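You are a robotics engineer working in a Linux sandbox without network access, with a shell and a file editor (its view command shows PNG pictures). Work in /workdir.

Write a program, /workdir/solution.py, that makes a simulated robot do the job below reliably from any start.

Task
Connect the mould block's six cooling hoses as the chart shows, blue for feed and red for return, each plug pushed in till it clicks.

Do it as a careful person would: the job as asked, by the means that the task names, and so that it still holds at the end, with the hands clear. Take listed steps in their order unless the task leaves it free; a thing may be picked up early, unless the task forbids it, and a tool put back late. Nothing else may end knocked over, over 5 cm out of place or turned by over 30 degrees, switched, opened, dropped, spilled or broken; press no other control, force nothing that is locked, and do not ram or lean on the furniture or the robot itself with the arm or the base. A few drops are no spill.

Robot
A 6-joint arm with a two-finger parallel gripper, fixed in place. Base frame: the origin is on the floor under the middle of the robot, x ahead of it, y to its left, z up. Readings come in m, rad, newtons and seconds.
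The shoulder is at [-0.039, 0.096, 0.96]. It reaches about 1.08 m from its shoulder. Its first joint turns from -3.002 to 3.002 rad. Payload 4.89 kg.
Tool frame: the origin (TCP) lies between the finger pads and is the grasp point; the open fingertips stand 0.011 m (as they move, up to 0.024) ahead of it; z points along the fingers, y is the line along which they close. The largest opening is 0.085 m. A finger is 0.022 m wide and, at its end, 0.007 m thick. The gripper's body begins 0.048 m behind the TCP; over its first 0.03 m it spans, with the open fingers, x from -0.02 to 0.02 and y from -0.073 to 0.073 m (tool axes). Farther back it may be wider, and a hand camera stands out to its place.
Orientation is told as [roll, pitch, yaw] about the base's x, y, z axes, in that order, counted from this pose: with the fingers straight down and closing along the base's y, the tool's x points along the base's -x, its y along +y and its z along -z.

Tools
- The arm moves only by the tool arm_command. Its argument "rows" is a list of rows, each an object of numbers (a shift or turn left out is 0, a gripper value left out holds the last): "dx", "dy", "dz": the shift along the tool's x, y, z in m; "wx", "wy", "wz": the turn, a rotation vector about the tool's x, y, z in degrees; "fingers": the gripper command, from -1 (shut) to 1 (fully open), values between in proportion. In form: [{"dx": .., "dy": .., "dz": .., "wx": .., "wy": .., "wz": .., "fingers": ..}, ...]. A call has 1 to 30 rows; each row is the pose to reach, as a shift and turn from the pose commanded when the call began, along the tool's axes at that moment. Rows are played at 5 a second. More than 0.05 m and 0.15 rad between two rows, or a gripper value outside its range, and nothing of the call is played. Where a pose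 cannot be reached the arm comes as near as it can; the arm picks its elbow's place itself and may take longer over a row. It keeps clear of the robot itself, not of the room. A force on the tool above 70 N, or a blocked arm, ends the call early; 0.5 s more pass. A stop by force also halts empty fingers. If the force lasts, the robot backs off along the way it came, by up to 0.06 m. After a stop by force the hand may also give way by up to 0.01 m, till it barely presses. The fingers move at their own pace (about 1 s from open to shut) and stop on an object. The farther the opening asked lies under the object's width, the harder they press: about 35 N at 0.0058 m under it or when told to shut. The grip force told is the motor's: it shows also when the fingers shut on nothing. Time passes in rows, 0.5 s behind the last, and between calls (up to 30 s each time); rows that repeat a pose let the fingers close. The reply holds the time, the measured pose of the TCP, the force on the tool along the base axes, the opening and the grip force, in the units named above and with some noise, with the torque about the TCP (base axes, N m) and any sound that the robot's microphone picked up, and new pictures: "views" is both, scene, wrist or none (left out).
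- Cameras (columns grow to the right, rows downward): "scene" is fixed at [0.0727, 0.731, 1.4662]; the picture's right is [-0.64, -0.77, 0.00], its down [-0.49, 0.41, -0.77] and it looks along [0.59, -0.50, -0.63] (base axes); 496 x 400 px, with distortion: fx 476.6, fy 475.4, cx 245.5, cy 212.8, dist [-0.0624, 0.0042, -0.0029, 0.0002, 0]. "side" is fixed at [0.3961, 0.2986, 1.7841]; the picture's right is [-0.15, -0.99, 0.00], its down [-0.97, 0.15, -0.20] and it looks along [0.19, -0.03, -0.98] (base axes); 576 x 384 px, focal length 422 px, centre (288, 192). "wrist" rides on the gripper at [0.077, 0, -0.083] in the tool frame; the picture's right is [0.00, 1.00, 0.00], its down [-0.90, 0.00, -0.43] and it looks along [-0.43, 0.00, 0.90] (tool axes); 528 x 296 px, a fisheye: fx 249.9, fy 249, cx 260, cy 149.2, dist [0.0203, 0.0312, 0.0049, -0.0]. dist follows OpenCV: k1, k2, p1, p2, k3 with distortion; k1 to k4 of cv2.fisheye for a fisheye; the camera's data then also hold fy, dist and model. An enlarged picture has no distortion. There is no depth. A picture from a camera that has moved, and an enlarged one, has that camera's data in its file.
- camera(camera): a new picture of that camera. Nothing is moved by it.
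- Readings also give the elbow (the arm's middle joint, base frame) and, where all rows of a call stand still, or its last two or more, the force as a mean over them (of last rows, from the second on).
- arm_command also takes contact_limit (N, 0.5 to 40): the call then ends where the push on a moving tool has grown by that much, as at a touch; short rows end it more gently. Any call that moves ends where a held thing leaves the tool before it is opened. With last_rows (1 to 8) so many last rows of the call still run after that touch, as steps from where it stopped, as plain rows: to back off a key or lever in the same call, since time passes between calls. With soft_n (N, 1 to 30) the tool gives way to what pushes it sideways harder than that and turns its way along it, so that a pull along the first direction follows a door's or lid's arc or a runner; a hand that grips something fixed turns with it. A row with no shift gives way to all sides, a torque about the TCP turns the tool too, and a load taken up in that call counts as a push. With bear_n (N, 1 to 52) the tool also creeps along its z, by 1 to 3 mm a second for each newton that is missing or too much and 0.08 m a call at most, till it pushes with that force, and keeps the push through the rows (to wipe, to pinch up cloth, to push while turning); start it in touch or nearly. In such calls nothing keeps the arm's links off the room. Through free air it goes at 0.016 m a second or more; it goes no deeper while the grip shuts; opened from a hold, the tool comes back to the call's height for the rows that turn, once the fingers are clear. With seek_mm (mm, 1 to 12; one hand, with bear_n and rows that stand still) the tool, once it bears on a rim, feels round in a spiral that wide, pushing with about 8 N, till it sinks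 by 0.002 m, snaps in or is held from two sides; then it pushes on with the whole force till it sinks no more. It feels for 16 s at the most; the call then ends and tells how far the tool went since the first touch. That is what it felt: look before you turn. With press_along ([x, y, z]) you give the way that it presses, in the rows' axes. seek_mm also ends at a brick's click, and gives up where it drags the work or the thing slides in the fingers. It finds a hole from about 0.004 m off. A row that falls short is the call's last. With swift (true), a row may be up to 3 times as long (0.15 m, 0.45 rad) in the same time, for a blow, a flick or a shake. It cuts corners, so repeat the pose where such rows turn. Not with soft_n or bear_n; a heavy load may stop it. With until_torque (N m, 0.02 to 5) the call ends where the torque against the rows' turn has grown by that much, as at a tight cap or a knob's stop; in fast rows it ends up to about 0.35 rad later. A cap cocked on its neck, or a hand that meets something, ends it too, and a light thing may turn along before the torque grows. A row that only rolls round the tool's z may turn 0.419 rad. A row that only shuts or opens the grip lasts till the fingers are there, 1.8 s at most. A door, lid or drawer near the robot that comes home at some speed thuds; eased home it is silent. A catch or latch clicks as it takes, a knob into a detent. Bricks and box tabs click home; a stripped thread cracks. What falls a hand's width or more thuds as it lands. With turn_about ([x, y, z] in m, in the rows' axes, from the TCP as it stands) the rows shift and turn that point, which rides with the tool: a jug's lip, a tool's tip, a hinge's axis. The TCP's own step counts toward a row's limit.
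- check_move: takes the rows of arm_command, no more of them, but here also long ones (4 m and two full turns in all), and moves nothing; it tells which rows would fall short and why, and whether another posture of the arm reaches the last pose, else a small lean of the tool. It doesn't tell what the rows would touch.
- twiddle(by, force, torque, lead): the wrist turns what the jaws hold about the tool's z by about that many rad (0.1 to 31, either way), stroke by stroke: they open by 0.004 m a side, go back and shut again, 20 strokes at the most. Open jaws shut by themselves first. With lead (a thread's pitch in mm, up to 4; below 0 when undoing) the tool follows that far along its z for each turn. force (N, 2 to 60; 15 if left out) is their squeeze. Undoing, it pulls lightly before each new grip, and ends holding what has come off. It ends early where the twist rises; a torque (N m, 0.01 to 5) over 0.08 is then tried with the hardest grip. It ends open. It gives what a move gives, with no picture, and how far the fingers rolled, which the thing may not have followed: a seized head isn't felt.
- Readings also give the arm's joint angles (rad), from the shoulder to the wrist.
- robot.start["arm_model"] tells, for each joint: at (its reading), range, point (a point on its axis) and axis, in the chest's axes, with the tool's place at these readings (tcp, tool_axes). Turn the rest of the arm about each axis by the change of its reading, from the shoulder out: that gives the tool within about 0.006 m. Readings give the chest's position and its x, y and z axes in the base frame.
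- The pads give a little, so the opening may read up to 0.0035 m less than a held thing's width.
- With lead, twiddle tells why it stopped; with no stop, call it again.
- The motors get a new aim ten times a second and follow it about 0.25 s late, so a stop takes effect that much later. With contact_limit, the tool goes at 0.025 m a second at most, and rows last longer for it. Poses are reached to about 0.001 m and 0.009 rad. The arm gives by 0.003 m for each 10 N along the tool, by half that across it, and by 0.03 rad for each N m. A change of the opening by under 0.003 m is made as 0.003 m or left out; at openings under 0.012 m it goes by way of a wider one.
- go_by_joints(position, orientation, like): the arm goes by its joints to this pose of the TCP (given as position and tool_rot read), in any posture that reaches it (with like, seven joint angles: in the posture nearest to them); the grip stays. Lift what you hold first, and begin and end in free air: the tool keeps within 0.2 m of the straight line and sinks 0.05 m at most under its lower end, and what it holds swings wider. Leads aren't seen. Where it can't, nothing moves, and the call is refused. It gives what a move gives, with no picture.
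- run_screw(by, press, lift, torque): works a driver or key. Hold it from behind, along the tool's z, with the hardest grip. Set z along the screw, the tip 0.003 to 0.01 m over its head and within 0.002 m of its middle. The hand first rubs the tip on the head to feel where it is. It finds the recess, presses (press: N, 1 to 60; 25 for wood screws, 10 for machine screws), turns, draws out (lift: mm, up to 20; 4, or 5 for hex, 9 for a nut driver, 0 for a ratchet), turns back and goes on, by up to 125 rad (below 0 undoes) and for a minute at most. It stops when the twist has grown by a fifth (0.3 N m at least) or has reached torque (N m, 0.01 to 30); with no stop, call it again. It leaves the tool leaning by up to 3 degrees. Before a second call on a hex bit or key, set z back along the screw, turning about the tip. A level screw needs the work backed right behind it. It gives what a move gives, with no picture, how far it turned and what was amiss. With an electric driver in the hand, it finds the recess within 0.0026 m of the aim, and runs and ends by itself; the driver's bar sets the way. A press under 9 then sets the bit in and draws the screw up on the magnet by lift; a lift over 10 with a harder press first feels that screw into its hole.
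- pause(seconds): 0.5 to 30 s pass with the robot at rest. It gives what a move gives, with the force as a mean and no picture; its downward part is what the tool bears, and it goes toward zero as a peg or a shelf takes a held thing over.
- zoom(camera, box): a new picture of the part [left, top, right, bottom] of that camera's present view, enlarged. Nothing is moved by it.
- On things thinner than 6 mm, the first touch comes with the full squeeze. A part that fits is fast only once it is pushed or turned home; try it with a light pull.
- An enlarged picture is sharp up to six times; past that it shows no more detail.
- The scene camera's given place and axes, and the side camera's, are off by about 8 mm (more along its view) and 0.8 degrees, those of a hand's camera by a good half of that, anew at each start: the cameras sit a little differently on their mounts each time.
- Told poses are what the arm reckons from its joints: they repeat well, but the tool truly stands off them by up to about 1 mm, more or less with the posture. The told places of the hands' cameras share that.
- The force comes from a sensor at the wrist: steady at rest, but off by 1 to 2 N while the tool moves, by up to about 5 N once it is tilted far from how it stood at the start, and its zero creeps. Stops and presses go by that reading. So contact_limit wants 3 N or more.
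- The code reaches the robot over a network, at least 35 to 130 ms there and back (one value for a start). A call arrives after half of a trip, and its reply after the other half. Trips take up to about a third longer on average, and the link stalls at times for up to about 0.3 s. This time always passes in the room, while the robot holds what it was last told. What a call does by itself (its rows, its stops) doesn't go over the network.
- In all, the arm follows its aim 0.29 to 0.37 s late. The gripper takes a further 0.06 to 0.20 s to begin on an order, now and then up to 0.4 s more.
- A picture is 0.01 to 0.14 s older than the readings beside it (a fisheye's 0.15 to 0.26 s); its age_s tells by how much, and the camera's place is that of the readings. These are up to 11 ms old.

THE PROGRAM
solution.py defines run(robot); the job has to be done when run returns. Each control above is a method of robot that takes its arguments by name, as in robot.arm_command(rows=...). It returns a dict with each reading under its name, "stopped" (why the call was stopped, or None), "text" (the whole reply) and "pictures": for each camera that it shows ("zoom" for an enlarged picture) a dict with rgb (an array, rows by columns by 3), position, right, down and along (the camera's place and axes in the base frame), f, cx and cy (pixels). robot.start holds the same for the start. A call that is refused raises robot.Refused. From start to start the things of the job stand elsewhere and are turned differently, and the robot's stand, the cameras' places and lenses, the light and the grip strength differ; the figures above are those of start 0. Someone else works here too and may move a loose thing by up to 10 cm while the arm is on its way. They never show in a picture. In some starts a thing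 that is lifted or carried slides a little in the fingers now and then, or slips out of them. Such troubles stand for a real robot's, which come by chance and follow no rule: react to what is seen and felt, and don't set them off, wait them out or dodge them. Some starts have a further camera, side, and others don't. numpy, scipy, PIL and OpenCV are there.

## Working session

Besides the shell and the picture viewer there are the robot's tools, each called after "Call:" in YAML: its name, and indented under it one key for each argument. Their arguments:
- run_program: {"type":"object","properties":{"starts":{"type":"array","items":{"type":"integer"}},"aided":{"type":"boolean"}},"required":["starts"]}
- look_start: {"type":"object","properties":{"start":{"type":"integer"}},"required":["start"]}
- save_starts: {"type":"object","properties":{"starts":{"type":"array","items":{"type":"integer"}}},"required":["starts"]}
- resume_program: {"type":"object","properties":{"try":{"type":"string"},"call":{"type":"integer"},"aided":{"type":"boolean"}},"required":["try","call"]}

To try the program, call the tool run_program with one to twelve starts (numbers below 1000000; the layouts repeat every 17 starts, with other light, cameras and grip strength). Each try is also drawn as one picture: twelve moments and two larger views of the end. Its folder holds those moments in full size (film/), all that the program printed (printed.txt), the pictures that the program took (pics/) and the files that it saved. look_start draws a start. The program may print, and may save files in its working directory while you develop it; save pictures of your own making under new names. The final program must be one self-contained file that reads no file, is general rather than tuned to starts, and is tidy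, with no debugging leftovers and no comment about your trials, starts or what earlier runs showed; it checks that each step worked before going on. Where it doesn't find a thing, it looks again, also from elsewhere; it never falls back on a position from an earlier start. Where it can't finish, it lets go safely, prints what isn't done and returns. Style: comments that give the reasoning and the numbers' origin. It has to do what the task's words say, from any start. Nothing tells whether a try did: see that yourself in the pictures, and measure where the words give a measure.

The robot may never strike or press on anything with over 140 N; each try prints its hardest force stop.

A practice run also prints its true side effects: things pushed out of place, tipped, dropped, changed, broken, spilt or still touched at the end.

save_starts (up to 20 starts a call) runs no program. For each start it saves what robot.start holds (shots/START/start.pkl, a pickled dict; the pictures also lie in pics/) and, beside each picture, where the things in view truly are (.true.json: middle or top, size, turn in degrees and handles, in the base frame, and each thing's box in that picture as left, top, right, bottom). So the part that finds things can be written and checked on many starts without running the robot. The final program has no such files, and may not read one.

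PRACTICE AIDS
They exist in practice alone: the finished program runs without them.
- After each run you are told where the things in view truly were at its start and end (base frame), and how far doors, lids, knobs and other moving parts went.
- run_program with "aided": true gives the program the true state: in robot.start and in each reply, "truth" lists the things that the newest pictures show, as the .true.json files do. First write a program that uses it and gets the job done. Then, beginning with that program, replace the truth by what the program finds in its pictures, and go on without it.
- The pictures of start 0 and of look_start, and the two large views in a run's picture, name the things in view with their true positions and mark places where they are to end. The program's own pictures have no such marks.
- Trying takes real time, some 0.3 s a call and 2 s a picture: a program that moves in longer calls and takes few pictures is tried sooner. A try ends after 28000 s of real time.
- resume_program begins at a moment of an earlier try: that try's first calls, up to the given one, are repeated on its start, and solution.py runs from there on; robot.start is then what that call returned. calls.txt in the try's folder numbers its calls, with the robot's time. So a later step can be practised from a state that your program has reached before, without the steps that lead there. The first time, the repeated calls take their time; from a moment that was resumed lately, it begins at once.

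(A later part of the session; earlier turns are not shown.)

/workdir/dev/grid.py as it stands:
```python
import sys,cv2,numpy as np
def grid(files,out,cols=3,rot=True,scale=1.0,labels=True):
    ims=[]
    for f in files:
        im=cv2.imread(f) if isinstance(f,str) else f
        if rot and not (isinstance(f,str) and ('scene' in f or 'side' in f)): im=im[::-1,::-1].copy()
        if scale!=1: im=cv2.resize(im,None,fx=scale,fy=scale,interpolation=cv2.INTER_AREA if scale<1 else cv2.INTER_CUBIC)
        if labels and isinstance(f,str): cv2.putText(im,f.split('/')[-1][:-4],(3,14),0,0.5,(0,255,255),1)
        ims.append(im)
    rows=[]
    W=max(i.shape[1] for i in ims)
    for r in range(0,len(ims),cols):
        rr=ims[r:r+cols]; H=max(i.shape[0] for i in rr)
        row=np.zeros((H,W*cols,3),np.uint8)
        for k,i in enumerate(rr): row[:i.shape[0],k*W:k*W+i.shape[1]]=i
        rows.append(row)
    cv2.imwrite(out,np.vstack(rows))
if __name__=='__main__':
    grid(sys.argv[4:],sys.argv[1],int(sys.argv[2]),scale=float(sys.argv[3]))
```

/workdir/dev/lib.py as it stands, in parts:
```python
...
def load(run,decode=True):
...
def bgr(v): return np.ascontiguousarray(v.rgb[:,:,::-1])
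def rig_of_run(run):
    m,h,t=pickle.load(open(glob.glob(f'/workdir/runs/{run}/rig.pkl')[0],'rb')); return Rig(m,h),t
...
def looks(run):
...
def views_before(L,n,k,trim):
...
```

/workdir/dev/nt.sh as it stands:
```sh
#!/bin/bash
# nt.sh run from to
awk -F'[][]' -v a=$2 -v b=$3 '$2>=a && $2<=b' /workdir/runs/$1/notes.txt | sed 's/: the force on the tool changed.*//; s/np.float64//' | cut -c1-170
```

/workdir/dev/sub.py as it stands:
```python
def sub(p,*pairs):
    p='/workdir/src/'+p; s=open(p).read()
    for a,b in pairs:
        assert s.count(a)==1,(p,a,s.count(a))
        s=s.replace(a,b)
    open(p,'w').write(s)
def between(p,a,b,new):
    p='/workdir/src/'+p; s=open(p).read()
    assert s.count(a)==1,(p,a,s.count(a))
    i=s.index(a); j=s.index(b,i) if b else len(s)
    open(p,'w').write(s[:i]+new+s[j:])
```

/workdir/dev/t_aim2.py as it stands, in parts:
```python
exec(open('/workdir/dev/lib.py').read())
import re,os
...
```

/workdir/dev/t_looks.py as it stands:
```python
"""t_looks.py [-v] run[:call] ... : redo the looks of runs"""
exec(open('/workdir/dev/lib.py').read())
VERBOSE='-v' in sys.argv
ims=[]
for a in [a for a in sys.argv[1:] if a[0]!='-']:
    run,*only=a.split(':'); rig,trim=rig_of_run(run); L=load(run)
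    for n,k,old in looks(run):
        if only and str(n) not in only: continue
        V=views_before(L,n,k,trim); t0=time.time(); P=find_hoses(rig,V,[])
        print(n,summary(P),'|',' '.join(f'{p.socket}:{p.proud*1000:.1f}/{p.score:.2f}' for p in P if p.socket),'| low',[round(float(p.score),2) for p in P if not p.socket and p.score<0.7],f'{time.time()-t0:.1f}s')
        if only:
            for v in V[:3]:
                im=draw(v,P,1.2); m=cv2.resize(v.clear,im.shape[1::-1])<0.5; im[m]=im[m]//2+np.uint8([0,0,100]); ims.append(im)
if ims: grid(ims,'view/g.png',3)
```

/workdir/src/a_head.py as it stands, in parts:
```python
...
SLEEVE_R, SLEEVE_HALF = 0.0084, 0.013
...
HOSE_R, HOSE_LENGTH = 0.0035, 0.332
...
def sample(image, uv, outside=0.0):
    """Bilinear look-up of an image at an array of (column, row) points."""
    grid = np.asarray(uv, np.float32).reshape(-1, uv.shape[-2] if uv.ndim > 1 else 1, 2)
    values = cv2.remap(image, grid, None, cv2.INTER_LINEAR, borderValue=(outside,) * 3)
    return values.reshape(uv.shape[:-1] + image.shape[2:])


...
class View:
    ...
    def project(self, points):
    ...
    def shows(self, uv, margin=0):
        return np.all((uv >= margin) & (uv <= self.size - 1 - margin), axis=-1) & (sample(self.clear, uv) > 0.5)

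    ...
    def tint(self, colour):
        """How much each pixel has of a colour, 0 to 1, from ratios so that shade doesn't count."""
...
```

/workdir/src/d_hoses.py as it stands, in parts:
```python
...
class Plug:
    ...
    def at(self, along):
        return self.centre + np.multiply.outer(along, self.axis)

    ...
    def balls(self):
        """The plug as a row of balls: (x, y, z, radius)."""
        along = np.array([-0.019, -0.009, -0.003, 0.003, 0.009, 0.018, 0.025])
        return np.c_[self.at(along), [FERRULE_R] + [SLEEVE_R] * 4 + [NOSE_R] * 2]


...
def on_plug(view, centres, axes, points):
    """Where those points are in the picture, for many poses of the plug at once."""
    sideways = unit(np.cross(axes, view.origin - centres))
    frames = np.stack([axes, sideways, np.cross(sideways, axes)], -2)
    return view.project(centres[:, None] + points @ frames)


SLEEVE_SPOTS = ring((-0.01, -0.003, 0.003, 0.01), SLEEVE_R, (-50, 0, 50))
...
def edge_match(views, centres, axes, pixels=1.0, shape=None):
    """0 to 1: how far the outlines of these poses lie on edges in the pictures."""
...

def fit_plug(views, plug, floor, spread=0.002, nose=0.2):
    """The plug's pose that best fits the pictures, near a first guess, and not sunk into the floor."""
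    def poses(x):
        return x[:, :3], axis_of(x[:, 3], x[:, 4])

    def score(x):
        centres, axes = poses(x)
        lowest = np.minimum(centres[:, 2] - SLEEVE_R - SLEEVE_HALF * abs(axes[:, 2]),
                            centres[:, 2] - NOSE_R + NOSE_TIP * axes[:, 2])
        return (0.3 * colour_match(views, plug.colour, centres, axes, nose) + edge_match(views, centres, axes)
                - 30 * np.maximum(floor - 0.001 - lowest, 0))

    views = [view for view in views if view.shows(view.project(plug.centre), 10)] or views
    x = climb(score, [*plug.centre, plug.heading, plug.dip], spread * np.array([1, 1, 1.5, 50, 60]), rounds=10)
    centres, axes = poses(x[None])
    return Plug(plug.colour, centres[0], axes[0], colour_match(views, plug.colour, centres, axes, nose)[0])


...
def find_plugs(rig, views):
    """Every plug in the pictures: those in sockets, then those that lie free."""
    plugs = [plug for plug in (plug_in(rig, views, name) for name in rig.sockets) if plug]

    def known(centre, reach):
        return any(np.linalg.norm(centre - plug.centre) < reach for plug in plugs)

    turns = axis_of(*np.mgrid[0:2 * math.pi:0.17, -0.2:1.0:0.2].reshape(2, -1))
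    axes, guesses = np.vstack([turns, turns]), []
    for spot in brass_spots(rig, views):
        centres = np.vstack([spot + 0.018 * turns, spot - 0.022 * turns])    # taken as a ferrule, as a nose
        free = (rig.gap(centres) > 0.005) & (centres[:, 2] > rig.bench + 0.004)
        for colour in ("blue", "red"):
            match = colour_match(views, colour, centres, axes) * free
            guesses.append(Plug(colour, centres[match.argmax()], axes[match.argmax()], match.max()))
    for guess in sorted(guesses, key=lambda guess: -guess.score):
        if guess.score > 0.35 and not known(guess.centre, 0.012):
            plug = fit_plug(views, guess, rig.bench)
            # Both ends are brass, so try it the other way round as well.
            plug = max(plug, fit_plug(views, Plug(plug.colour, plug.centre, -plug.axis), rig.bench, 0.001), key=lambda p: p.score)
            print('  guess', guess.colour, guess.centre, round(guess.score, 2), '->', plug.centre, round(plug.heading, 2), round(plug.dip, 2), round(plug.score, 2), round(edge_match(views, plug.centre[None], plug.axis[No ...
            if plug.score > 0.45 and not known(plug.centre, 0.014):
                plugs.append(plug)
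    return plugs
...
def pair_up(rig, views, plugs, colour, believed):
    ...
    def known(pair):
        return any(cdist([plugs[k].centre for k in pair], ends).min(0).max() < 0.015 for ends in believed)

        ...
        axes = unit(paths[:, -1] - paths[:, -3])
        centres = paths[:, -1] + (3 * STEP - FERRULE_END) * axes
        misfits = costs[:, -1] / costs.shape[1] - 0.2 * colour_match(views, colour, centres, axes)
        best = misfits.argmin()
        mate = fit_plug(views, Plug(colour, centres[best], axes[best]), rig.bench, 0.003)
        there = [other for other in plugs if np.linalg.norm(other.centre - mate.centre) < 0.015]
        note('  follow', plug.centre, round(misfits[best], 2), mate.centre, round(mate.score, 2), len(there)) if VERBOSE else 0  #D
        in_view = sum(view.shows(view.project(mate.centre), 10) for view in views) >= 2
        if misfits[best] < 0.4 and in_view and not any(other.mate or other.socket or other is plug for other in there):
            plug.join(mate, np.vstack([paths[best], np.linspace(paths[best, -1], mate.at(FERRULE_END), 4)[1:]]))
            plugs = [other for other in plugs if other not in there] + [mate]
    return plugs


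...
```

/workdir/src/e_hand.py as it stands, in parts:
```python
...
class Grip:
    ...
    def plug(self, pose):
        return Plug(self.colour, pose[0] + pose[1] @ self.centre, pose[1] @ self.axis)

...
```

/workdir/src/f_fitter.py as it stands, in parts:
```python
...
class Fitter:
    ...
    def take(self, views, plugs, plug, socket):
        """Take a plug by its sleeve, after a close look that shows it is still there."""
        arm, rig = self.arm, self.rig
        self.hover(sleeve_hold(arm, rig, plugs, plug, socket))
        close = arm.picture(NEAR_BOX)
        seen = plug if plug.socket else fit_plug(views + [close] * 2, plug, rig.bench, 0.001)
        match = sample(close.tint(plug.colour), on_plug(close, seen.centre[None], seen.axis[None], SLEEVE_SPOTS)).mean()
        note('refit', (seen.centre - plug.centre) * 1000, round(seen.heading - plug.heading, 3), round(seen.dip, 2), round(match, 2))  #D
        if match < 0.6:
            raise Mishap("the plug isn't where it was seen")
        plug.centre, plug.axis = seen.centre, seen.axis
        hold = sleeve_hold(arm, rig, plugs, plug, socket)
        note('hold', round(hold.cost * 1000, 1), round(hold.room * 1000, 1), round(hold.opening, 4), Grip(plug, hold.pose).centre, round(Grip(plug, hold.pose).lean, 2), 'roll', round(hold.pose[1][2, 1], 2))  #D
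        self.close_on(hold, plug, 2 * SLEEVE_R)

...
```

```bash
cd /workdir && cat > dev/t_false.py <<'EOF'
"""found plugs against the truth in aided runs"""
exec(open('/workdir/dev/lib.py').read())
rows=[]
for d in sorted(glob.glob('/workdir/runs/0[12]*/looks.pkl')):
    run=d.split('/')[-2]
    if run[:3] not in sys.argv[1:]: continue
    rig,trim=rig_of_run(run); L=load(run)
    for n,k,P in looks(run):
        V=views_before(L,n,k,trim)
        T=[t for m,_,_,o in L if n-2*k<=m<n for t in o.get('truth',[]) if t['name'].endswith('plug')]
        for p in P:
            C=np.array([t['centre'] for t in T if t['name'].startswith(p.colour)]).reshape(-1,3)
            miss=cdist([p.at(0.003)],C).min() if len(C) else 1
            sl=[float(sample(v.tint(p.colour),on_plug(v,p.centre[None],p.axis[None],SLEEVE_SPOTS)).mean()) for v in V if v.shows(v.project(p.centre),10)]
            rows.append(dict(run=run,n=n,colour=p.colour,socket=p.socket,mate=None if p.mate is None else p.mate.socket or 'o',miss=miss,score=float(p.score),h=p.centre[2]-rig.bench,
                gap=float(rig.gap(p.balls()[:,:3]).min()),sleeve=np.mean(sl) if sl else 0,nv=len(sl),edge=float(edge_match([v for v in V if v.shows(v.project(p.centre),10)] or V,p.centre[None],p.axis[None])[0]),dip=p.dip,
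                s=-1000*(p.centre-rig.sockets['1'])@rig.left,out=-1000*(p.centre-rig.sockets['1'])@rig.ahead))
pickle.dump(rows,open('/tmp/false.pkl','wb'))
EOF
time python3 dev/t_false.py 018 019 020 && python3 - <<'EOF'
import pickle,numpy as np
R=[r for r in pickle.load(open('/tmp/false.pkl','rb')) if not r['socket']]
good=[r for r in R if r['miss']<0.006]; bad=[r for r in R if r['miss']>0.012]
print(len(R),len(good),len(bad))
for k in('score','h','gap','sleeve','edge','dip'): print(k,np.percentile([r[k] for r in good],[0,0.5,2,10,50,90,98,99.5,100]).round(3))
bad=[r for r in bad if r['score']<0.75 or r['h']>0.03]
print(len(bad))
for r in bad[:90]: print(r['run'][2:],r['n'],r['colour'][0],r['mate'],f"m{r['miss']*1000:.0f} sc{r['score']:.2f} h{r['h']*1000:.0f} gap{r['gap']*1000:.0f} sl{r['sleeve']:.2f} e{r['edge']:.2f} nv{r['nv']} s{r['s']:.0f} o{r['out']:.0f}")
EOF
```

```text
1607 1259 333
score [0.187 0.498 0.585 0.753 0.901 0.966 0.984 0.99  0.993]
h [0.008 0.008 0.008 0.008 0.009 0.01  0.012 0.046 0.049]
gap [-0.013 -0.012  0.004  0.023  0.064  0.154  0.213  0.234  0.251]
sleeve [0.656 0.868 0.902 0.945 0.98  0.995 0.998 0.999 1.   ]
edge [0.3   0.36  0.399 0.442 0.505 0.541 0.558 0.568 0.583]
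dip [-0.282 -0.142 -0.089 -0.025  0.003  0.102  0.224  0.313  0.528]
151
8_start0 267 r D m30 sc0.06 h18 gap-7 sl0.25 e0.23 nv3 s360 o2
8_start0 318 r D m29 sc0.14 h25 gap-13 sl0.50 e0.21 nv3 s345 o1
8_start0 403 b A m211 sc0.11 h226 gap150 sl0.24 e0.17 nv2 s312 o82
8_start10 51 r o m77 sc0.74 h9 gap58 sl0.95 e0.52 nv3 s516 o80
8_start10 265 r E m47 sc0.34 h61 gap10 sl0.70 e0.26 nv2 s367 o31
8_start2 101 r None m28 sc0.62 h36 gap28 sl0.72 e0.36 nv3 s293 o40
8_start2 128 r None m28 sc0.62 h36 gap28 sl0.74 e0.36 nv3 s294 o40
8_start2 128 r None m100 sc0.49 h15 gap-10 sl0.90 e0.29 nv3 s417 o-6
8_start2 146 r None m36 sc0.56 h39 gap29 sl0.70 e0.40 nv3 s298 o45
8_start7 123 b o m35 sc0.57 h43 gap85 sl0.77 e0.35 nv3 s249 o100
8_start7 148 b o m35 sc0.56 h43 gap85 sl0.77 e0.35 nv3 s248 o101
8_start7 148 b o m108 sc0.02 h112 gap108 sl0.31 e0.23 nv3 s237 o124
8_start7 175 b o m35 sc0.55 h43 gap85 sl0.77 e0.34 nv3 s249 o101
8_start7 200 b o m35 sc0.55 h43 gap85 sl0.77 e0.35 nv3 s249 o100
8_start7 206 r D m35 sc0.48 h24 gap-27 sl0.79 e0.34 nv2 s304 o-4
9_start20 23 r None m40 sc0.59 h11 gap168 sl0.74 e0.37 nv3 s433 o174
9_start20 51 r None m39 sc0.60 h12 gap168 sl0.75 e0.36 nv3 s433 o174
9_start20 75 r None m41 sc0.49 h17 gap165 sl0.81 e0.33 nv3 s435 o174
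9_start20 262 r D m65 sc0.10 h89 gap38 sl0.33 e0.25 nv3 s304 o47
9_start20 290 r D m79 sc0.04 h91 gap55 sl0.17 e0.28 nv3 s309 o66
9_start20 316 r D m88 sc0.15 h37 gap91 sl0.69 e0.32 nv3 s344 o88
9_start20 344 r D m117 sc0.06 h52 gap105 sl0.46 e0.31 nv3 s329 o117
9_start20 370 r D m115 sc0.11 h129 gap91 sl0.40 e0.23 nv3 s267 o83
9_start20 421 r D m46 sc0.24 h57 gap33 sl0.32 e0.27 nv3 s329 o45
9_start20 445 r D m55 sc0.19 h69 gap39 sl0.31 e0.24 nv3 s317 o49
9_start21 233 r F m35 sc0.66 h63 gap12 sl0.83 e0.31 nv2 s358 o22
9_start23 23 r None m57 sc0.50 h63 gap58 sl0.53 e0.34 nv3 s417 o81
9_start23 51 b o m36 sc0.00 h17 gap12 sl0.00 e0.30 nv3 s267 o28
9_start23 51 r None m57 sc0.50 h64 gap59 sl0.52 e0.34 nv3 s417 o82
9_start23 76 b o m44 sc0.00 h39 gap31 sl0.00 e0.30 nv3 s276 o41
9_start23 76 r None m57 sc0.51 h63 gap59 sl0.53 e0.34 nv3 s417 o82
9_start23 104 b o m37 sc0.00 h16 gap12 sl0.00 e0.30 nv3 s267 o27
9_start23 128 b o m44 sc0.00 h40 gap30 sl0.00 e0.30 nv3 s277 o42
9_start23 176 b o m29 sc0.00 h19 gap28 sl0.02 e0.28 nv3 s268 o38
9_start23 200 b o m38 sc0.00 h14 gap13 sl0.00 e0.31 nv3 s268 o26
9_start24 68 b None m20 sc0.54 h26 gap84 sl0.66 e0.43 nv3 s245 o95
9_start24 68 b o m37 sc0.50 h45 gap86 sl0.74 e0.39 nv3 s249 o101
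9_start24 95 b o m37 sc0.54 h45 gap86 sl0.74 e0.35 nv3 s248 o101
9_start24 122 b o m36 sc0.57 h44 gap85 sl0.76 e0.35 nv3 s248 o100
9_start24 147 b o m35 sc0.57 h44 gap83 sl0.76 e0.35 nv3 s247 o100
9_start24 174 b o m35 sc0.58 h43 gap85 sl0.76 e0.35 nv3 s248 o100
9_start24 197 b o m36 sc0.58 h44 gap85 sl0.77 e0.34 nv3 s248 o101
9_start24 203 r E m272 sc0.10 h216 gap212 sl0.22 e0.13 nv2 s175 o189
9_start24 203 r D m40 sc0.48 h20 gap-22 sl0.78 e0.35 nv2 s308 o-8
9_start24 231 r D m50 sc0.07 h25 gap-2 sl0.21 e0.30 nv2 s370 o4
9_start24 249 r D m46 sc0.46 h11 gap-15 sl0.72 e0.32 nv2 s315 o-14
9_start24 275 r D m44 sc0.46 h13 gap-13 sl0.47 e0.22 nv3 s315 o-11
9_start24 296 r D m33 sc0.19 h26 gap-15 sl0.76 e0.31 nv2 s300 o-5
9_start24 324 r None m43 sc0.76 h49 gap-10 sl0.99 e0.41 nv2 s371 o14
9_start24 324 r D m57 sc0.06 h20 gap-7 sl0.22 e0.30 nv2 s375 o-5
9_start24 349 r D m43 sc0.34 h20 gap-12 sl0.50 e0.19 nv3 s358 o-7
9_start24 370 b None m55 sc0.49 h56 gap154 sl0.64 e0.29 nv3 s191 o171
9_start24 370 r D m50 sc0.01 h43 gap39 sl0.04 e0.33 nv2 s353 o54
9_start24 391 r None m43 sc0.76 h49 gap-11 sl0.99 e0.42 nv2 s372 o14
9_start24 391 r D m51 sc0.07 h23 gap-7 sl0.25 e0.29 nv2 s371 o0
9_start24 418 r None m43 sc0.72 h50 gap-10 sl0.99 e0.40 nv2 s371 o15
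9_start24 418 r D m60 sc0.05 h15 gap-11 sl0.27 e0.29 nv2 s378 o-10
9_start24 444 r D m53 sc0.07 h23 gap-9 sl0.30 e0.30 nv2 s373 o-4
9_start25 227 r D m45 sc0.13 h15 gap-13 sl0.48 e0.20 nv3 s357 o-3
9_start25 253 r D m38 sc0.20 h15 gap-6 sl0.46 e0.22 nv3 s343 o0
9_start25 310 r D m43 sc0.78 h49 gap-12 sl0.97 e0.44 nv2 s372 o13
9_start25 331 r D m53 sc0.05 h23 gap-12 sl0.26 e0.27 nv2 s371 o-7
9_start25 357 r D m49 sc0.06 h25 gap-5 sl0.19 e0.32 nv2 s370 o1
9_start25 380 r D m52 sc0.04 h22 gap-0 sl0.17 e0.29 nv2 s372 o4
0_start22 157 b o m120 sc0.20 h124 gap112 sl0.27 e0.18 nv3 s234 o120
0_start22 157 r None m72 sc0.53 h69 gap37 sl0.68 e0.25 nv3 s427 o52
0_start22 387 b A m193 sc0.06 h216 gap148 sl0.29 e0.19 nv2 s300 o69
0_start26 23 b o m87 sc0.00 h30 gap-21 sl0.00 e0.10 nv3 s229 o-5
0_start26 23 b o m81 sc0.18 h85 gap147 sl0.38 e0.25 nv3 s227 o172
0_start26 50 b o m99 sc0.00 h55 gap-19 sl0.00 e0.16 nv2 s256 o-9
0_start26 74 b o m93 sc0.00 h18 gap-29 sl0.00 e0.13 nv3 s236 o-15
0_start26 74 b o m45 sc0.31 h51 gap161 sl0.63 e0.28 nv3 s218 o182
0_start26 101 b o m47 sc0.37 h55 gap153 sl0.47 e0.30 nv2 s199 o172
0_start26 125 b o m94 sc0.00 h37 gap-19 sl0.00 e0.21 nv3 s277 o-6
0_start26 125 b o m169 sc0.06 h142 gap255 sl0.17 e0.12 nv2 s259 o259
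0_start26 152 b o m103 sc0.00 h43 gap-32 sl0.00 e0.07 nv3 s225 o-16
0_start26 152 b o m174 sc0.07 h146 gap254 sl0.16 e0.14 nv2 s263 o264
0_start26 178 b o m90 sc0.00 h19 gap-15 sl0.00 e0.09 nv3 s198 o-8
0_start26 178 b o m175 sc0.07 h148 gap253 sl0.16 e0.11 nv2 s263 o261
0_start26 211 b B m129 sc0.16 h153 gap69 sl0.34 e0.17 nv3 s133 o52
0_start26 211 b o m129 sc0.05 h137 gap89 sl0.18 e0.19 nv3 s142 o87
0_start26 211 r D m57 sc0.05 h21 gap-7 sl0.25 e0.26 nv2 s374 o-7
0_start26 217 r None m36 sc0.45 h54 gap-7 sl0.69 e0.30 nv2 s363 o14
0_start26 217 r D m234 sc0.00 h211 gap202 sl0.00 e0.07 nv2 s221 o162
0_start28 73 r None m79 sc0.47 h81 gap56 sl0.63 e0.31 nv3 s496 o80
0_start28 100 r None m80 sc0.47 h83 gap56 sl0.65 e0.31 nv3 s495 o80
0_start28 124 r None m78 sc0.48 h78 gap58 sl0.61 e0.32 nv3 s497 o81
0_start28 263 r F m43 sc0.61 h59 gap26 sl0.79 e0.25 nv2 s357 o20
0_start28 315 r F m43 sc0.61 h60 gap28 sl0.77 e0.25 nv2 s356 o21
0_start29 269 r D m21 sc0.01 h34 gap-11 sl0.21 e0.26 nv3 s358 o-5
real	0m49.637s
user	0m46.864s
sys	0m0.996s
```

```bash
cd /workdir && python3 - <<'EOF'
import pickle,numpy as np
R=[r for r in pickle.load(open('/tmp/false.pkl','rb')) if not r['socket']]
for r in R: r['b']=r['score']-8*max(r['h']-0.02,0)-2*max(0.45-r['edge'],0)-(r['gap']<-0.004)
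f=lambda r:print(r['run'][2:],r['n'],r['colour'][0],r['mate'],f"b{r['b']:.2f} m{r['miss']*1000:.0f} sc{r['score']:.2f} h{r['h']*1000:.0f} gap{r['gap']*1000:.0f} sl{r['sleeve']:.2f} e{r['edge']:.2f} nv{r['nv']} s{r['s']:.0f} o{r['out']:.0f}")
good=sorted([r for r in R if r['miss']<0.006 and r['h']<0.04],key=lambda r:r['b'])
for r in good[:16]: f(r)
print('--- unsure')
for r in sorted([r for r in R if r['miss']>=0.006 and 0.25<r['b']<0.7],key=lambda r:r['b']): f(r)
EOF
```

```text
0_start32 263 b o b-0.11 m2 sc0.19 h9 gap40 sl0.98 e0.30 nv3 s23 o65
0_start30 393 b None b0.18 m5 sc0.46 h12 gap218 sl0.84 e0.31 nv2 s331 o225
8_start10 212 b o b0.21 m1 sc0.40 h8 gap139 sl0.98 e0.35 nv3 s154 o164
0_start30 654 b None b0.25 m6 sc0.47 h9 gap207 sl0.86 e0.34 nv2 s335 o214
0_start30 654 b None b0.26 m5 sc0.47 h9 gap235 sl0.87 e0.34 nv2 s330 o244
0_start33 575 r None b0.35 m1 sc0.52 h9 gap126 sl0.87 e0.36 nv3 s333 o112
0_start29 245 b o b0.36 m2 sc0.50 h8 gap25 sl0.98 e0.38 nv3 s-18 o49
0_start33 553 r None b0.36 m2 sc0.53 h9 gap131 sl0.87 e0.37 nv3 s332 o115
0_start33 448 r None b0.37 m3 sc0.53 h9 gap131 sl0.87 e0.37 nv3 s331 o115
0_start33 553 b o b0.38 m2 sc0.58 h10 gap30 sl0.98 e0.35 nv3 s195 o37
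8_start10 128 b None b0.39 m5 sc0.51 h11 gap49 sl0.92 e0.39 nv2 s139 o64
8_start0 193 r F b0.39 m1 sc0.54 h10 gap117 sl0.99 e0.37 nv3 s435 o131
0_start33 529 b o b0.40 m1 sc0.57 h9 gap30 sl0.98 e0.36 nv3 s195 o37
0_start33 500 b o b0.40 m0 sc0.57 h8 gap30 sl0.98 e0.37 nv3 s195 o37
9_start25 304 b None b0.41 m1 sc0.51 h9 gap78 sl0.97 e0.40 nv3 s117 o100
0_start40 326 b o b0.41 m1 sc0.48 h8 gap84 sl0.99 e0.42 nv3 s90 o108
--- unsure
0_start33 177 r None b0.30 m24 sc0.57 h27 gap242 sl0.67 e0.34 nv3 s258 o235
0_start30 481 r None b0.30 m60 sc0.46 h11 gap6 sl0.96 e0.37 nv1 s557 o-21
8_start10 51 b None b0.31 m6 sc0.48 h12 gap49 sl0.85 e0.36 nv2 s142 o64
8_start2 101 r None b0.31 m28 sc0.62 h36 gap28 sl0.72 e0.36 nv3 s293 o40
8_start2 146 r None b0.31 m36 sc0.56 h39 gap29 sl0.70 e0.40 nv3 s298 o45
8_start2 128 r None b0.31 m28 sc0.62 h36 gap28 sl0.74 e0.36 nv3 s294 o40
8_start0 106 r None b0.33 m10 sc0.47 h14 gap112 sl0.92 e0.38 nv3 s390 o118
0_start33 596 r None b0.36 m7 sc0.49 h10 gap125 sl0.92 e0.38 nv3 s334 o107
0_start33 669 r None b0.36 m7 sc0.49 h9 gap125 sl0.92 e0.38 nv3 s334 o107
0_start33 617 r None b0.36 m7 sc0.48 h10 gap125 sl0.91 e0.39 nv3 s333 o107
0_start33 645 r None b0.37 m7 sc0.50 h10 gap125 sl0.92 e0.39 nv3 s334 o107
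0_start33 500 r None b0.38 m7 sc0.50 h9 gap134 sl0.92 e0.39 nv3 s333 o114
0_start33 476 r None b0.39 m6 sc0.50 h8 gap134 sl0.93 e0.39 nv3 s333 o114
0_start33 529 r None b0.39 m6 sc0.50 h8 gap134 sl0.93 e0.39 nv3 s333 o114
9_start20 23 r None b0.42 m40 sc0.59 h11 gap168 sl0.74 e0.37 nv3 s433 o174
9_start20 51 r None b0.43 m39 sc0.60 h12 gap168 sl0.75 e0.36 nv3 s433 o174
9_start24 68 b None b0.46 m20 sc0.54 h26 gap84 sl0.66 e0.43 nv3 s245 o95
8_start10 179 b None b0.58 m8 sc0.59 h12 gap43 sl0.92 e0.44 nv2 s140 o66
0_start32 51 r o b0.68 m99 sc0.69 h8 gap104 sl0.96 e0.45 nv3 s546 o129
```

```bash
cd /workdir && python3 - <<'EOF'
exec(open('dev/sub.py').read())
sub('d_hoses.py',
('''def fit_plug(views, plug, floor, spread=0.002, nose=0.2):''',
'''def sleeve_seen(views, plug):
    """How much of its sleeve has the plug's colour, in the views that show the place."""
    shares = [sample(view.tint(plug.colour), on_plug(view, plug.centre[None], plug.axis[None], SLEEVE_SPOTS)).mean()
              for view in views if view.shows(view.project(plug.centre), 10)]
    return np.mean(shares) if shares else 0.0


def lies_there(rig, views, plug):
    """Whether a free plug is real. Crossing hoses can pass for one, but seem thinner, or to float in the air."""
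    floating = max(plug.centre[2] - rig.bench - SLEEVE_R - 2 * HOSE_R, 0)
    return sleeve_seen(views, plug) - 5 * floating > 0.77 and rig.gap(plug.balls()[:, :3]).min() > -0.004


def fit_plug(views, plug, floor, spread=0.002, nose=0.2):'''),
('''            if plug.score > 0.45 and not known(plug.centre, 0.014):''',
'''            if plug.score > 0.45 and lies_there(rig, views, plug) and not known(plug.centre, 0.014):'''),
('''        if misfits[best] < 0.4 and in_view and not any(other.mate or other.socket or other is plug for other in there):''',
'''        taken = any(other.mate or other.socket or other is plug for other in there)
        if misfits[best] < 0.4 and in_view and lies_there(rig, views, mate) and not taken:'''))
sub('f_fitter.py',
('''        match = sample(close.tint(plug.colour), on_plug(close, seen.centre[None], seen.axis[None], SLEEVE_SPOTS)).mean()
''','''        match = sleeve_seen([close], seen)
'''))
EOF
python3 dev/t_looks.py 020_start30 2>&1 | cut -c1-200
```

```text
23 boo roo roo roo |  | low [] 2.1s
52 bo? bo? r6o roo roo | 6:-0.2/0.99 | low [] 2.4s
76 boo rD6 roo roo | D:0.3/0.96 6:0.4/0.99 | low [] 2.0s
103 boo rD6 r4o roo | D:-0.2/0.97 4:0.0/0.99 6:-0.3/0.99 | low [] 1.8s
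127 boo rD6 rE4 roo | D:0.1/0.97 E:-0.2/0.97 4:-0.2/0.99 6:0.0/1.00 | low [0.66] 1.8s
155 bo? bo? rD6 rE4 rFo | D:-0.2/0.96 E:-0.3/0.97 F:-0.1/0.98 4:-0.4/1.00 6:0.1/0.99 | low [] 2.2s
173 bo? bo? rD6 rE4 rFo | D:-0.2/0.96 E:-0.3/0.97 F:-0.3/0.98 4:-0.4/0.99 6:-0.2/0.99 | low [] 2.0s
186 boo rD6 rE4 rFo | D:-0.0/0.96 E:-0.1/0.98 F:-0.0/0.98 4:0.1/1.00 6:0.9/0.99 | low [] 1.7s
199 boo rD6 rE4 rFo | D:0.3/0.97 E:0.3/0.97 F:0.1/0.98 4:0.0/1.00 6:1.3/1.00 | low [] 2.1s
212 bo? bo? rD6 rE4 rFo | D:-0.1/0.96 E:-0.2/0.97 F:-0.2/0.98 4:-0.0/0.99 6:1.0/1.00 | low [] 2.1s
225 boo rD6 rE4 rFo | D:-0.1/0.96 E:-0.1/0.98 F:-0.0/0.99 4:0.1/1.00 6:1.1/0.99 | low [] 1.8s
238 bo? bo? rD6 rE4 rFo | D:0.2/0.97 E:-0.0/0.98 F:-0.1/0.98 4:0.3/0.99 6:1.0/1.00 | low [] 2.1s
251 boo rD6 rE4 rFo | D:0.0/0.97 E:-0.0/0.97 F:0.1/0.99 4:0.1/1.00 6:1.2/0.99 | low [] 1.8s
264 boo rD6 rE4 rFo | D:0.3/0.96 E:0.1/0.98 F:0.2/0.98 4:0.2/1.00 6:1.5/0.99 | low [] 1.8s
291 bo? bo? rD6 rE4 rFo | D:-0.2/0.97 E:-0.4/0.97 F:-0.3/0.98 4:-0.1/0.99 6:-0.2/0.99 | low [] 1.9s
315 boo rD6 rE4 rF5 | D:0.2/0.97 E:0.0/0.98 F:0.3/0.98 4:0.4/0.99 5:0.2/0.99 6:0.3/0.99 | low [] 1.5s
321 boo boo boo rD? rEF | D:0.4/0.96 E:-0.1/0.98 F:0.2/0.98 | low [] 2.2s
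348 b1o boo boo rDE rF? | 1:-0.0/0.87 D:0.5/0.96 E:-0.1/0.98 F:-0.1/0.98 | low [] 2.2s
372 b1B boo boo rDE rF? | 1:-0.4/0.86 B:-0.4/0.90 D:-0.0/0.95 E:-0.2/0.98 F:-0.1/0.98 | low [] 2.1s
393 b1B bo? rDE rF? | 1:0.1/0.87 B:-0.2/0.89 D:0.7/0.95 E:0.2/0.98 F:0.2/0.97 | low [0.46] 1.4s
399 b1B bo? rDE | 1:-0.2/0.85 B:-0.4/0.88 D:0.1/0.95 E:-0.1/0.98 | low [0.65] 1.4s
427 b1B bC? bo? boo rD? rE? rF? | 1:-0.2/0.87 B:-0.3/0.90 C:-0.5/0.92 D:0.5/0.95 E:-0.1/0.98 F:0.5/0.98 | low [0.63] 2.4s
433 b1B bC? boo bo? rDE | 1:-0.3/0.86 B:-0.5/0.88 C:-0.5/0.91 D:0.2/0.95 E:-0.1/0.97 | low [] 1.9s
445 b1B bC? bo? boo rD? rE? | 1:-0.4/0.84 B:-0.4/0.84 C:-0.6/0.86 D:0.1/0.97 E:-0.4/0.97 | low [0.63] 3.5s
457 b1B bC? bo? boo rD? rE4 rF5 | 1:0.1/0.87 B:0.0/0.91 C:0.3/0.90 D:0.6/0.95 E:0.3/0.97 F:0.2/0.97 4:0.0/0.99 5:0.6/0.74 | low [0.68] 3.9s
469 b1B bC? boo bo? rDE | 1:-0.3/0.85 B:-0.2/0.88 C:-0.4/0.88 D:0.4/0.95 E:-0.0/0.97 | low [] 3.2s
481 b1B bC? bo? boo rD? rE4 rF5 ro? | 1:-0.2/0.87 B:0.2/0.78 C:-0.0/0.84 D:0.4/0.93 E:0.2/0.94 F:0.4/0.95 4:0.2/0.98 5:0.0/0.93 | low [0.46] 4.7s
504 b1B boo boo rDE rF? | 1:-0.2/0.88 B:-0.0/0.90 D:0.7/0.96 E:0.1/0.98 F:-0.3/0.97 | low [] 2.1s
531 b1B b2o boo rDE rF? | 1:0.2/0.87 2:0.2/0.87 B:-0.2/0.90 D:0.6/0.96 E:0.0/0.98 F:0.2/0.98 | low [0.57] 2.1s
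548 b1B b2o boo rDE rF? | 1:-0.3/0.86 2:0.1/0.85 B:-0.4/0.89 D:0.4/0.96 E:-0.2/0.98 F:0.2/0.98 | low [] 2.0s
565 b1B b2o boo rDE rF? | 1:-0.3/0.87 2:0.4/0.87 B:-0.5/0.90 D:0.1/0.96 E:-0.4/0.98 F:0.2/0.98 | low [] 2.0s
582 b1B b2? boo bo? rDE rF? | 1:0.1/0.87 2:0.8/0.87 B:-0.1/0.91 D:0.6/0.96 E:0.0/0.98 F:0.1/0.97 | low [] 2.3s
588 b1B b2o boo rDE | 1:-0.3/0.86 2:0.1/0.84 B:-0.3/0.88 D:0.4/0.95 E:0.0/0.97 | low [] 1.9s
606 b1B b2? boo bo? rDE rF? | 1:-0.3/0.87 2:0.6/0.87 B:-0.3/0.89 D:0.4/0.95 E:-0.2/0.98 F:0.2/0.98 | low [] 2.4s
612 b1B b2o boo rDE | 1:-0.3/0.85 2:0.3/0.85 B:-0.3/0.89 D:0.5/0.95 E:-0.0/0.97 | low [] 1.9s
633 b1B b2? boo bo? rDE rF? | 1:0.0/0.86 2:0.6/0.86 B:-0.5/0.89 D:0.3/0.97 E:-0.4/0.98 F:-0.2/0.97 | low [] 2.4s
654 b1B b2o bo? bo? rDE rF? | 1:-0.4/0.88 2:0.6/0.87 B:-0.3/0.90 D:0.4/0.95 E:-0.2/0.98 F:-0.0/0.98 | low [0.47, 0.47] 2.0s
660 b1B b2o bo? bo? rD? rE? | 1:-0.1/0.86 2:0.5/0.84 B:-0.3/0.89 D:0.2/0.95 E:0.0/0.98 | low [0.63, 0.63] 2.3s
687 b1B b2? b3o boo rD? rE? rF? | 1:0.1/0.86 2:0.7/0.86 3:0.1/0.87 B:-0.2/0.90 D:0.5/0.96 E:0.1/0.98 F:0.1/0.98 | low [0.02] 2.4s
712 b1B b2? b3A bo? rD? rE? rF? | 1:0.1/0.86 2:0.8/0.88 3:-0.4/0.87 A:-0.2/0.89 B:-0.0/0.89 D:0.3/0.95 E:-0.2/0.98 F:0.0/0.98 | low [] 2.2s
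718 bA? bB? rD6 rE4 rF5 | A:0.0/0.87 B:-0.1/0.89 D:0.0/0.97 E:0.0/0.98 F:-0.2/0.98 4:0.0/1.00 5:-0.1/1.00 6:0.0/0.99 | low [] 1.7s
```

```bash
cd /workdir && python3 dev/t_looks.py 020_start30:321:427:531 2>&1 | cut -c1-200
```

```text
321 boo boo boo rD? rEF | D:0.4/0.96 E:-0.1/0.98 F:0.2/0.98 | low [] 2.4s
427 b1B bC? bo? boo rD? rE? rF? | 1:-0.2/0.87 B:-0.3/0.90 C:-0.5/0.92 D:0.5/0.95 E:-0.1/0.98 F:0.5/0.98 | low [0.63] 2.3s
531 b1B b2o boo rDE rF? | 1:0.2/0.87 2:0.2/0.87 B:-0.2/0.90 D:0.6/0.96 E:0.0/0.98 F:0.2/0.98 | low [0.57] 1.8s
```

View /workdir/view/g.png

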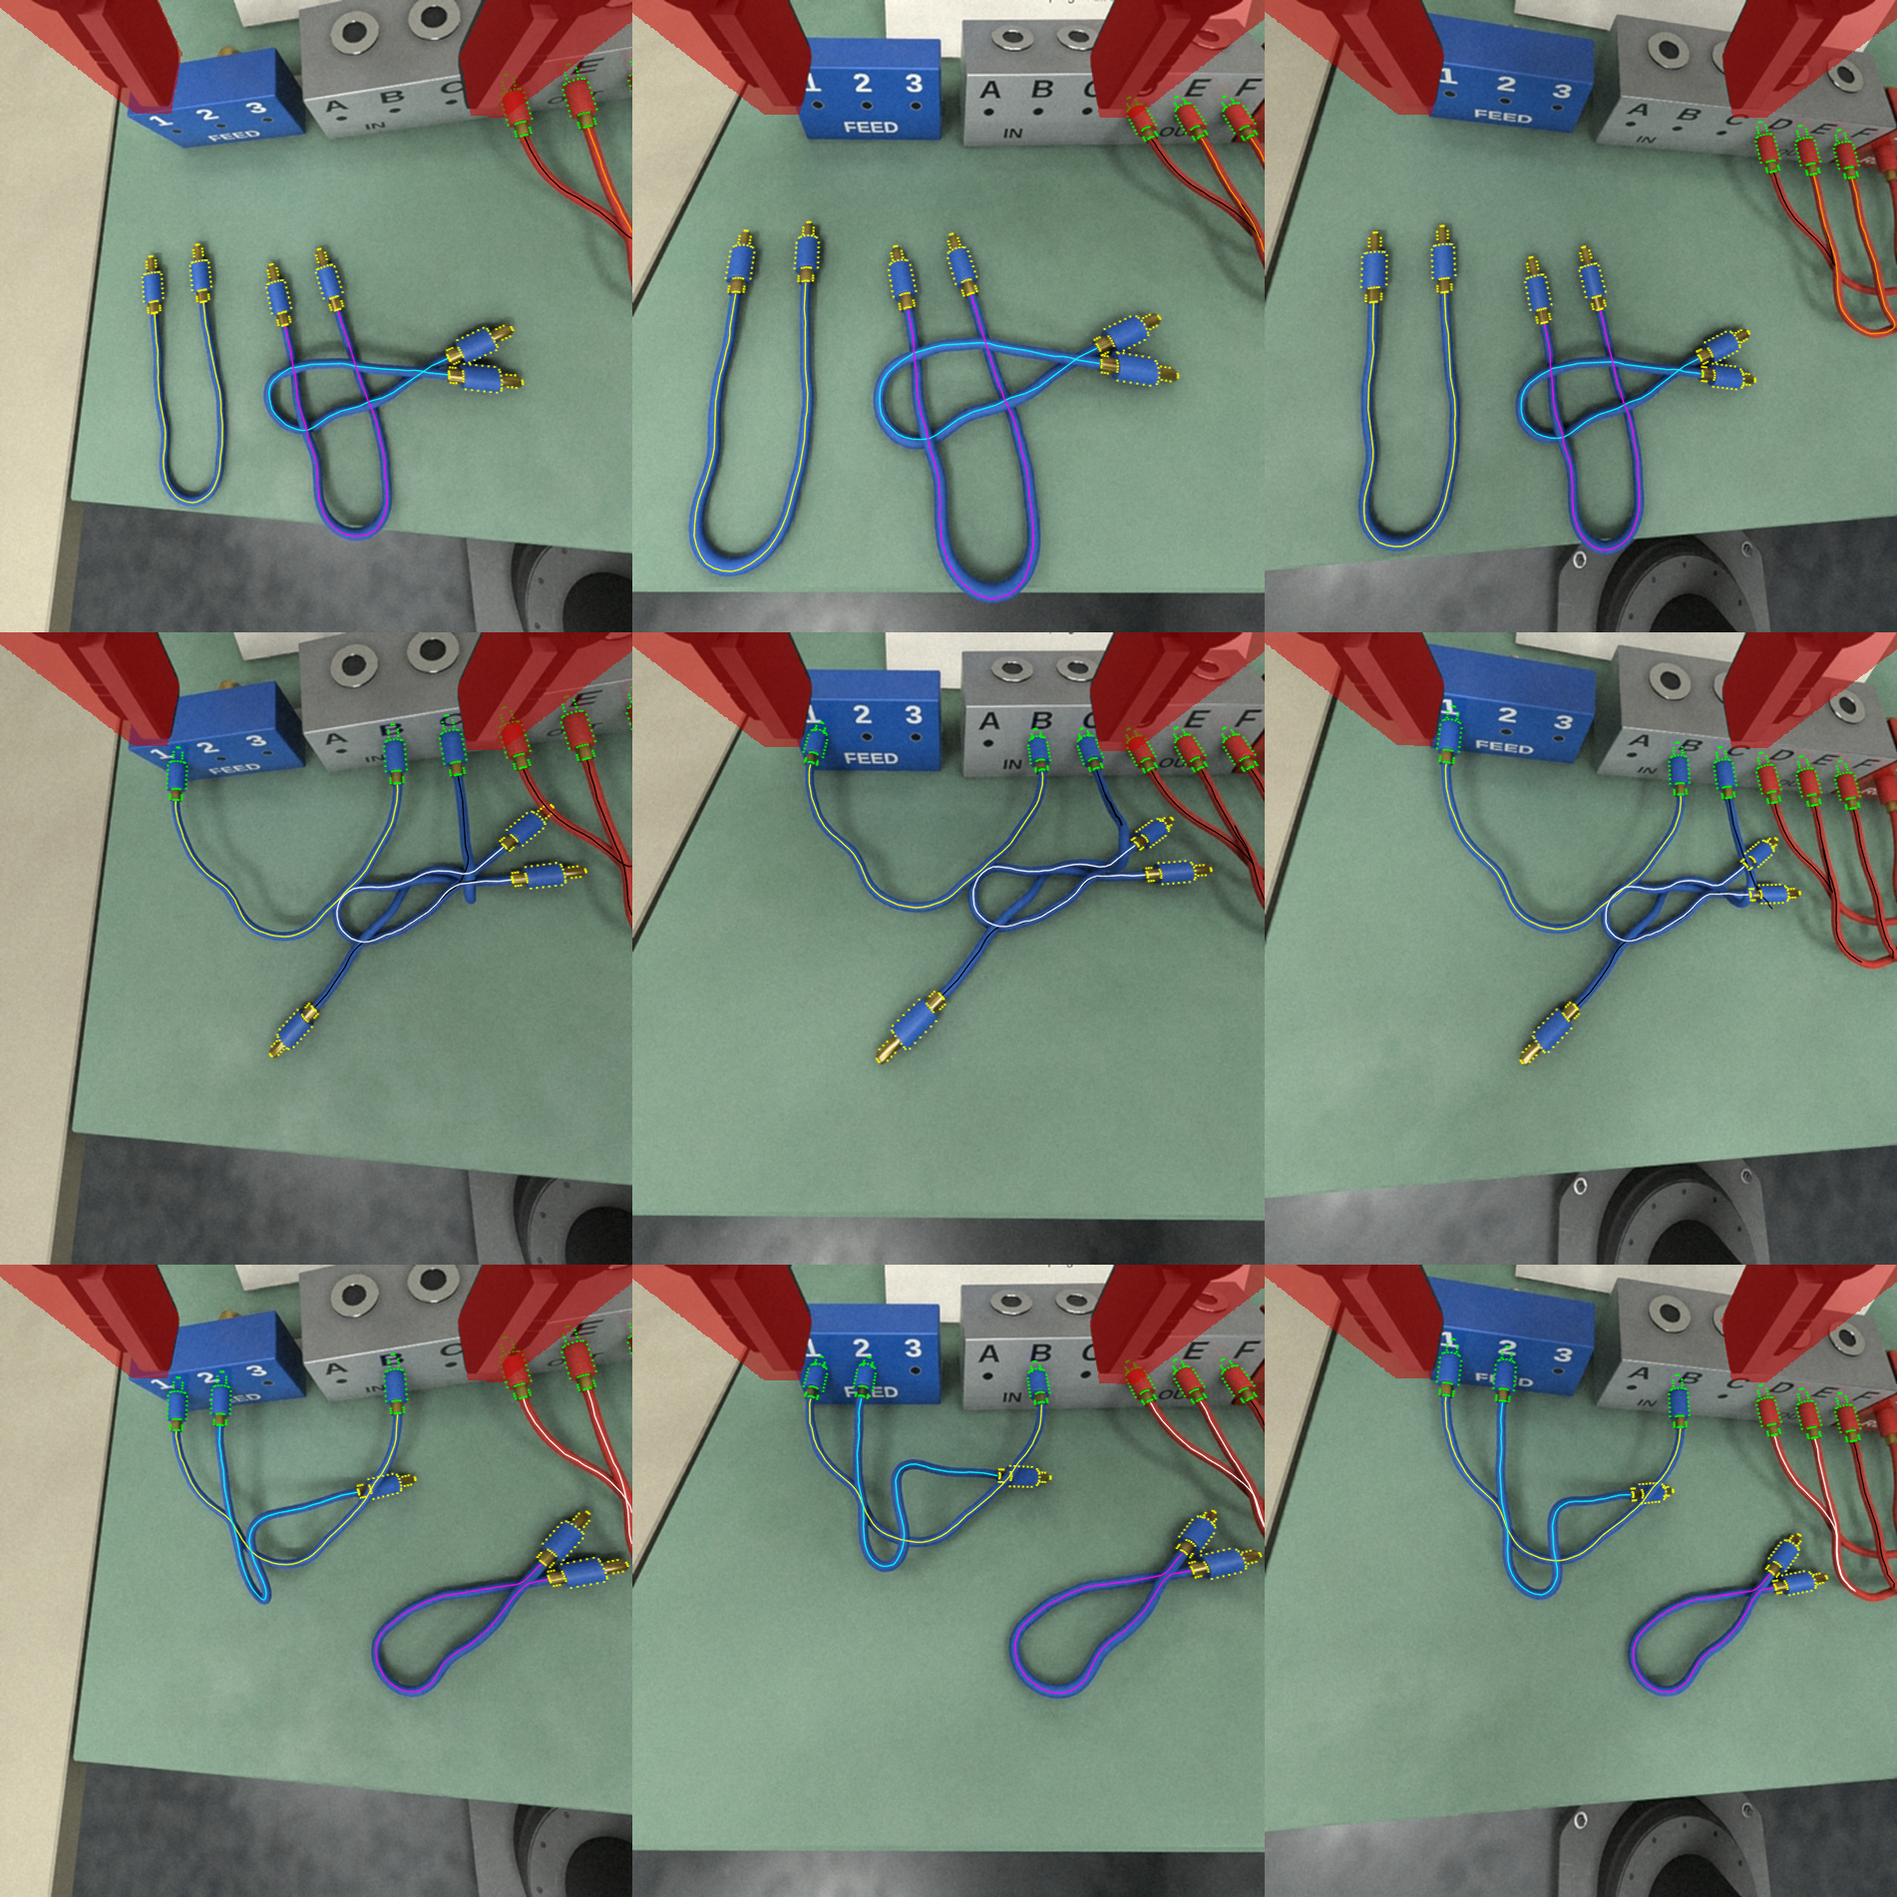

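```bash
cd /workdir && sh dev/nt.sh 020_start30 321 430 | grep -v -E "push|entry|mouth|held|descent|refit" | head -50; cat > /tmp/crop.py <<'EOF'
exec(open('/workdir/dev/lib.py').read())
run='020_start30'; rig,trim=rig_of_run(run); L=load(run); ims=[]
for n in (372,393):
  for v in views_before(L,n,3,trim)[:2]:
    im=bgr(v); 
    box=(170,210,420,400) if n==372 else (240,180,490,370)
    ims.append(cv2.resize(im[box[1]:box[3],box[0]:box[2]],None,fx=2.4,fy=2.4,interpolation=cv2.INTER_CUBIC))
print(v.size)
grid(ims,'view/g.png',2,rot=False)
EOF
python3 /tmp/crop.py
```

```text
[321] LOOK boo boo boo rDo rEF
[321]   option 1 [0.5666 0.5041 0.7495] cost 8.4 room 16.7 landing -0.08 14.6 ridden 0.0 outlook 12.0
[321]   option B [0.5166 0.2203 0.7499] cost 39.5 room -6.0 landing 0.105 15.0 ridden 14.4 outlook 12.0
[321]   option B [0.5659 0.333  0.7496] cost 18.6 room 13.4 landing 0.105 15.0 ridden 18.6 outlook 0.0
[321]   option B [0.5753 0.4548 0.7494] cost 8.4 room 16.8 landing 0.105 15.0 ridden 0.0 outlook 12.0
[321]   option 1 [0.5545 0.3783 0.7505] cost 19.1 room 13.6 landing -0.08 14.6 ridden 19.1 outlook 0.0
[321]   option 1 [0.4944 0.2208 0.7514] cost 36.5 room -7.0 landing -0.08 14.6 ridden 10.4 outlook 12.0
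[321] FIRST 1 [0.5666 0.5041 0.7495] -0.08
[324] hold 0.0 16.4 0.0288 [-0.0039  0.      0.0192] 0.26 roll 0.0
[326]     t=673.1 F=[0.9, -0.6, 1.0] w=0.0283 stopped in row 15
[339]     t=709.7 F=[-11.78, -1.33, 1.57] w=0.0168  heard: snap
[342] HOME 1 True
[348] LOOK b1o boo boo rDE rF?
[348] SECOND B lies [-0.0323 -0.0922 -0.0398] -0.39 -0.03 0.83
[351] hold 0.0 8.9 0.0288 [-0.0037 -0.0002  0.0198] 0.26 roll -0.0
[353]     t=735.3 F=[0.1, -0.5, 1.2] w=0.0288 stopped in row 15
[363]     t=759.1 F=[-12.52, -0.4, 1.44] w=0.0168  heard: snap
[366] HOME B True
[372] LOOK b1B boo boo rDE rF?
[372]   option C [0.5661 0.3327 0.7491] cost 33.5 room -3.2 landing 0.11 6.6 ridden 18.6 outlook 0.0
[372]   option 2 [0.5547 0.3782 0.75  ] cost 35.7 room -5.1 landing -0.08 14.6 ridden 18.8 outlook 0.0
[372]   option C [0.5167 0.22   0.7497] cost 39.0 room -6.0 landing 0.11 6.6 ridden 14.4 outlook 11.4
[372]   option 2 [0.4945 0.2205 0.7511] cost 35.9 room -7.1 landing -0.08 14.6 ridden 10.1 outlook 11.4
[372] FIRST C [0.5661 0.3327 0.7491] 0.11
[372] ASIDE None [0.5661 0.3327 0.7491]
[372] hose hold 10.0 0.122 [0.449  0.2982 0.7444] 0.01 ([(0.04), np.float64(0.075), np.float64(0.295)], [])
[378] place ((9.3), array([  21.354 , -288.3964,    0.    ]), 1.22)
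[393] LOOK b1B bo? rDE rFo
[393] DOUBT Link(colour='blue', left='2', right='C')
[399] LOOK b1B bo? rDE ro?
[399]   option C [0.4796 0.1279 0.7494] cost 6.8 room 5.6 landing 0.11 5.9 ridden 0.0 outlook 0.0
[399] FIRST C [0.4796 0.1279 0.7494] 0.11
[402] hold 0.2 5.6 0.0238 [-0.0039 -0.0001  0.0192] 0.26 roll 0.0
[404]     t=859.4 F=[1.1, 0.1, 1.7] w=0.0239 stopped in row 15
[418]     t=899.2 F=[-18.26, -2.53, 3.53] w=0.0168  heard: snap
[421] HOME C True
[427] LOOK b1B bC? boo boo rD? rE? rF?
[427] DOUBT Link(colour='blue', left='2', right='C')
[528 528]
```

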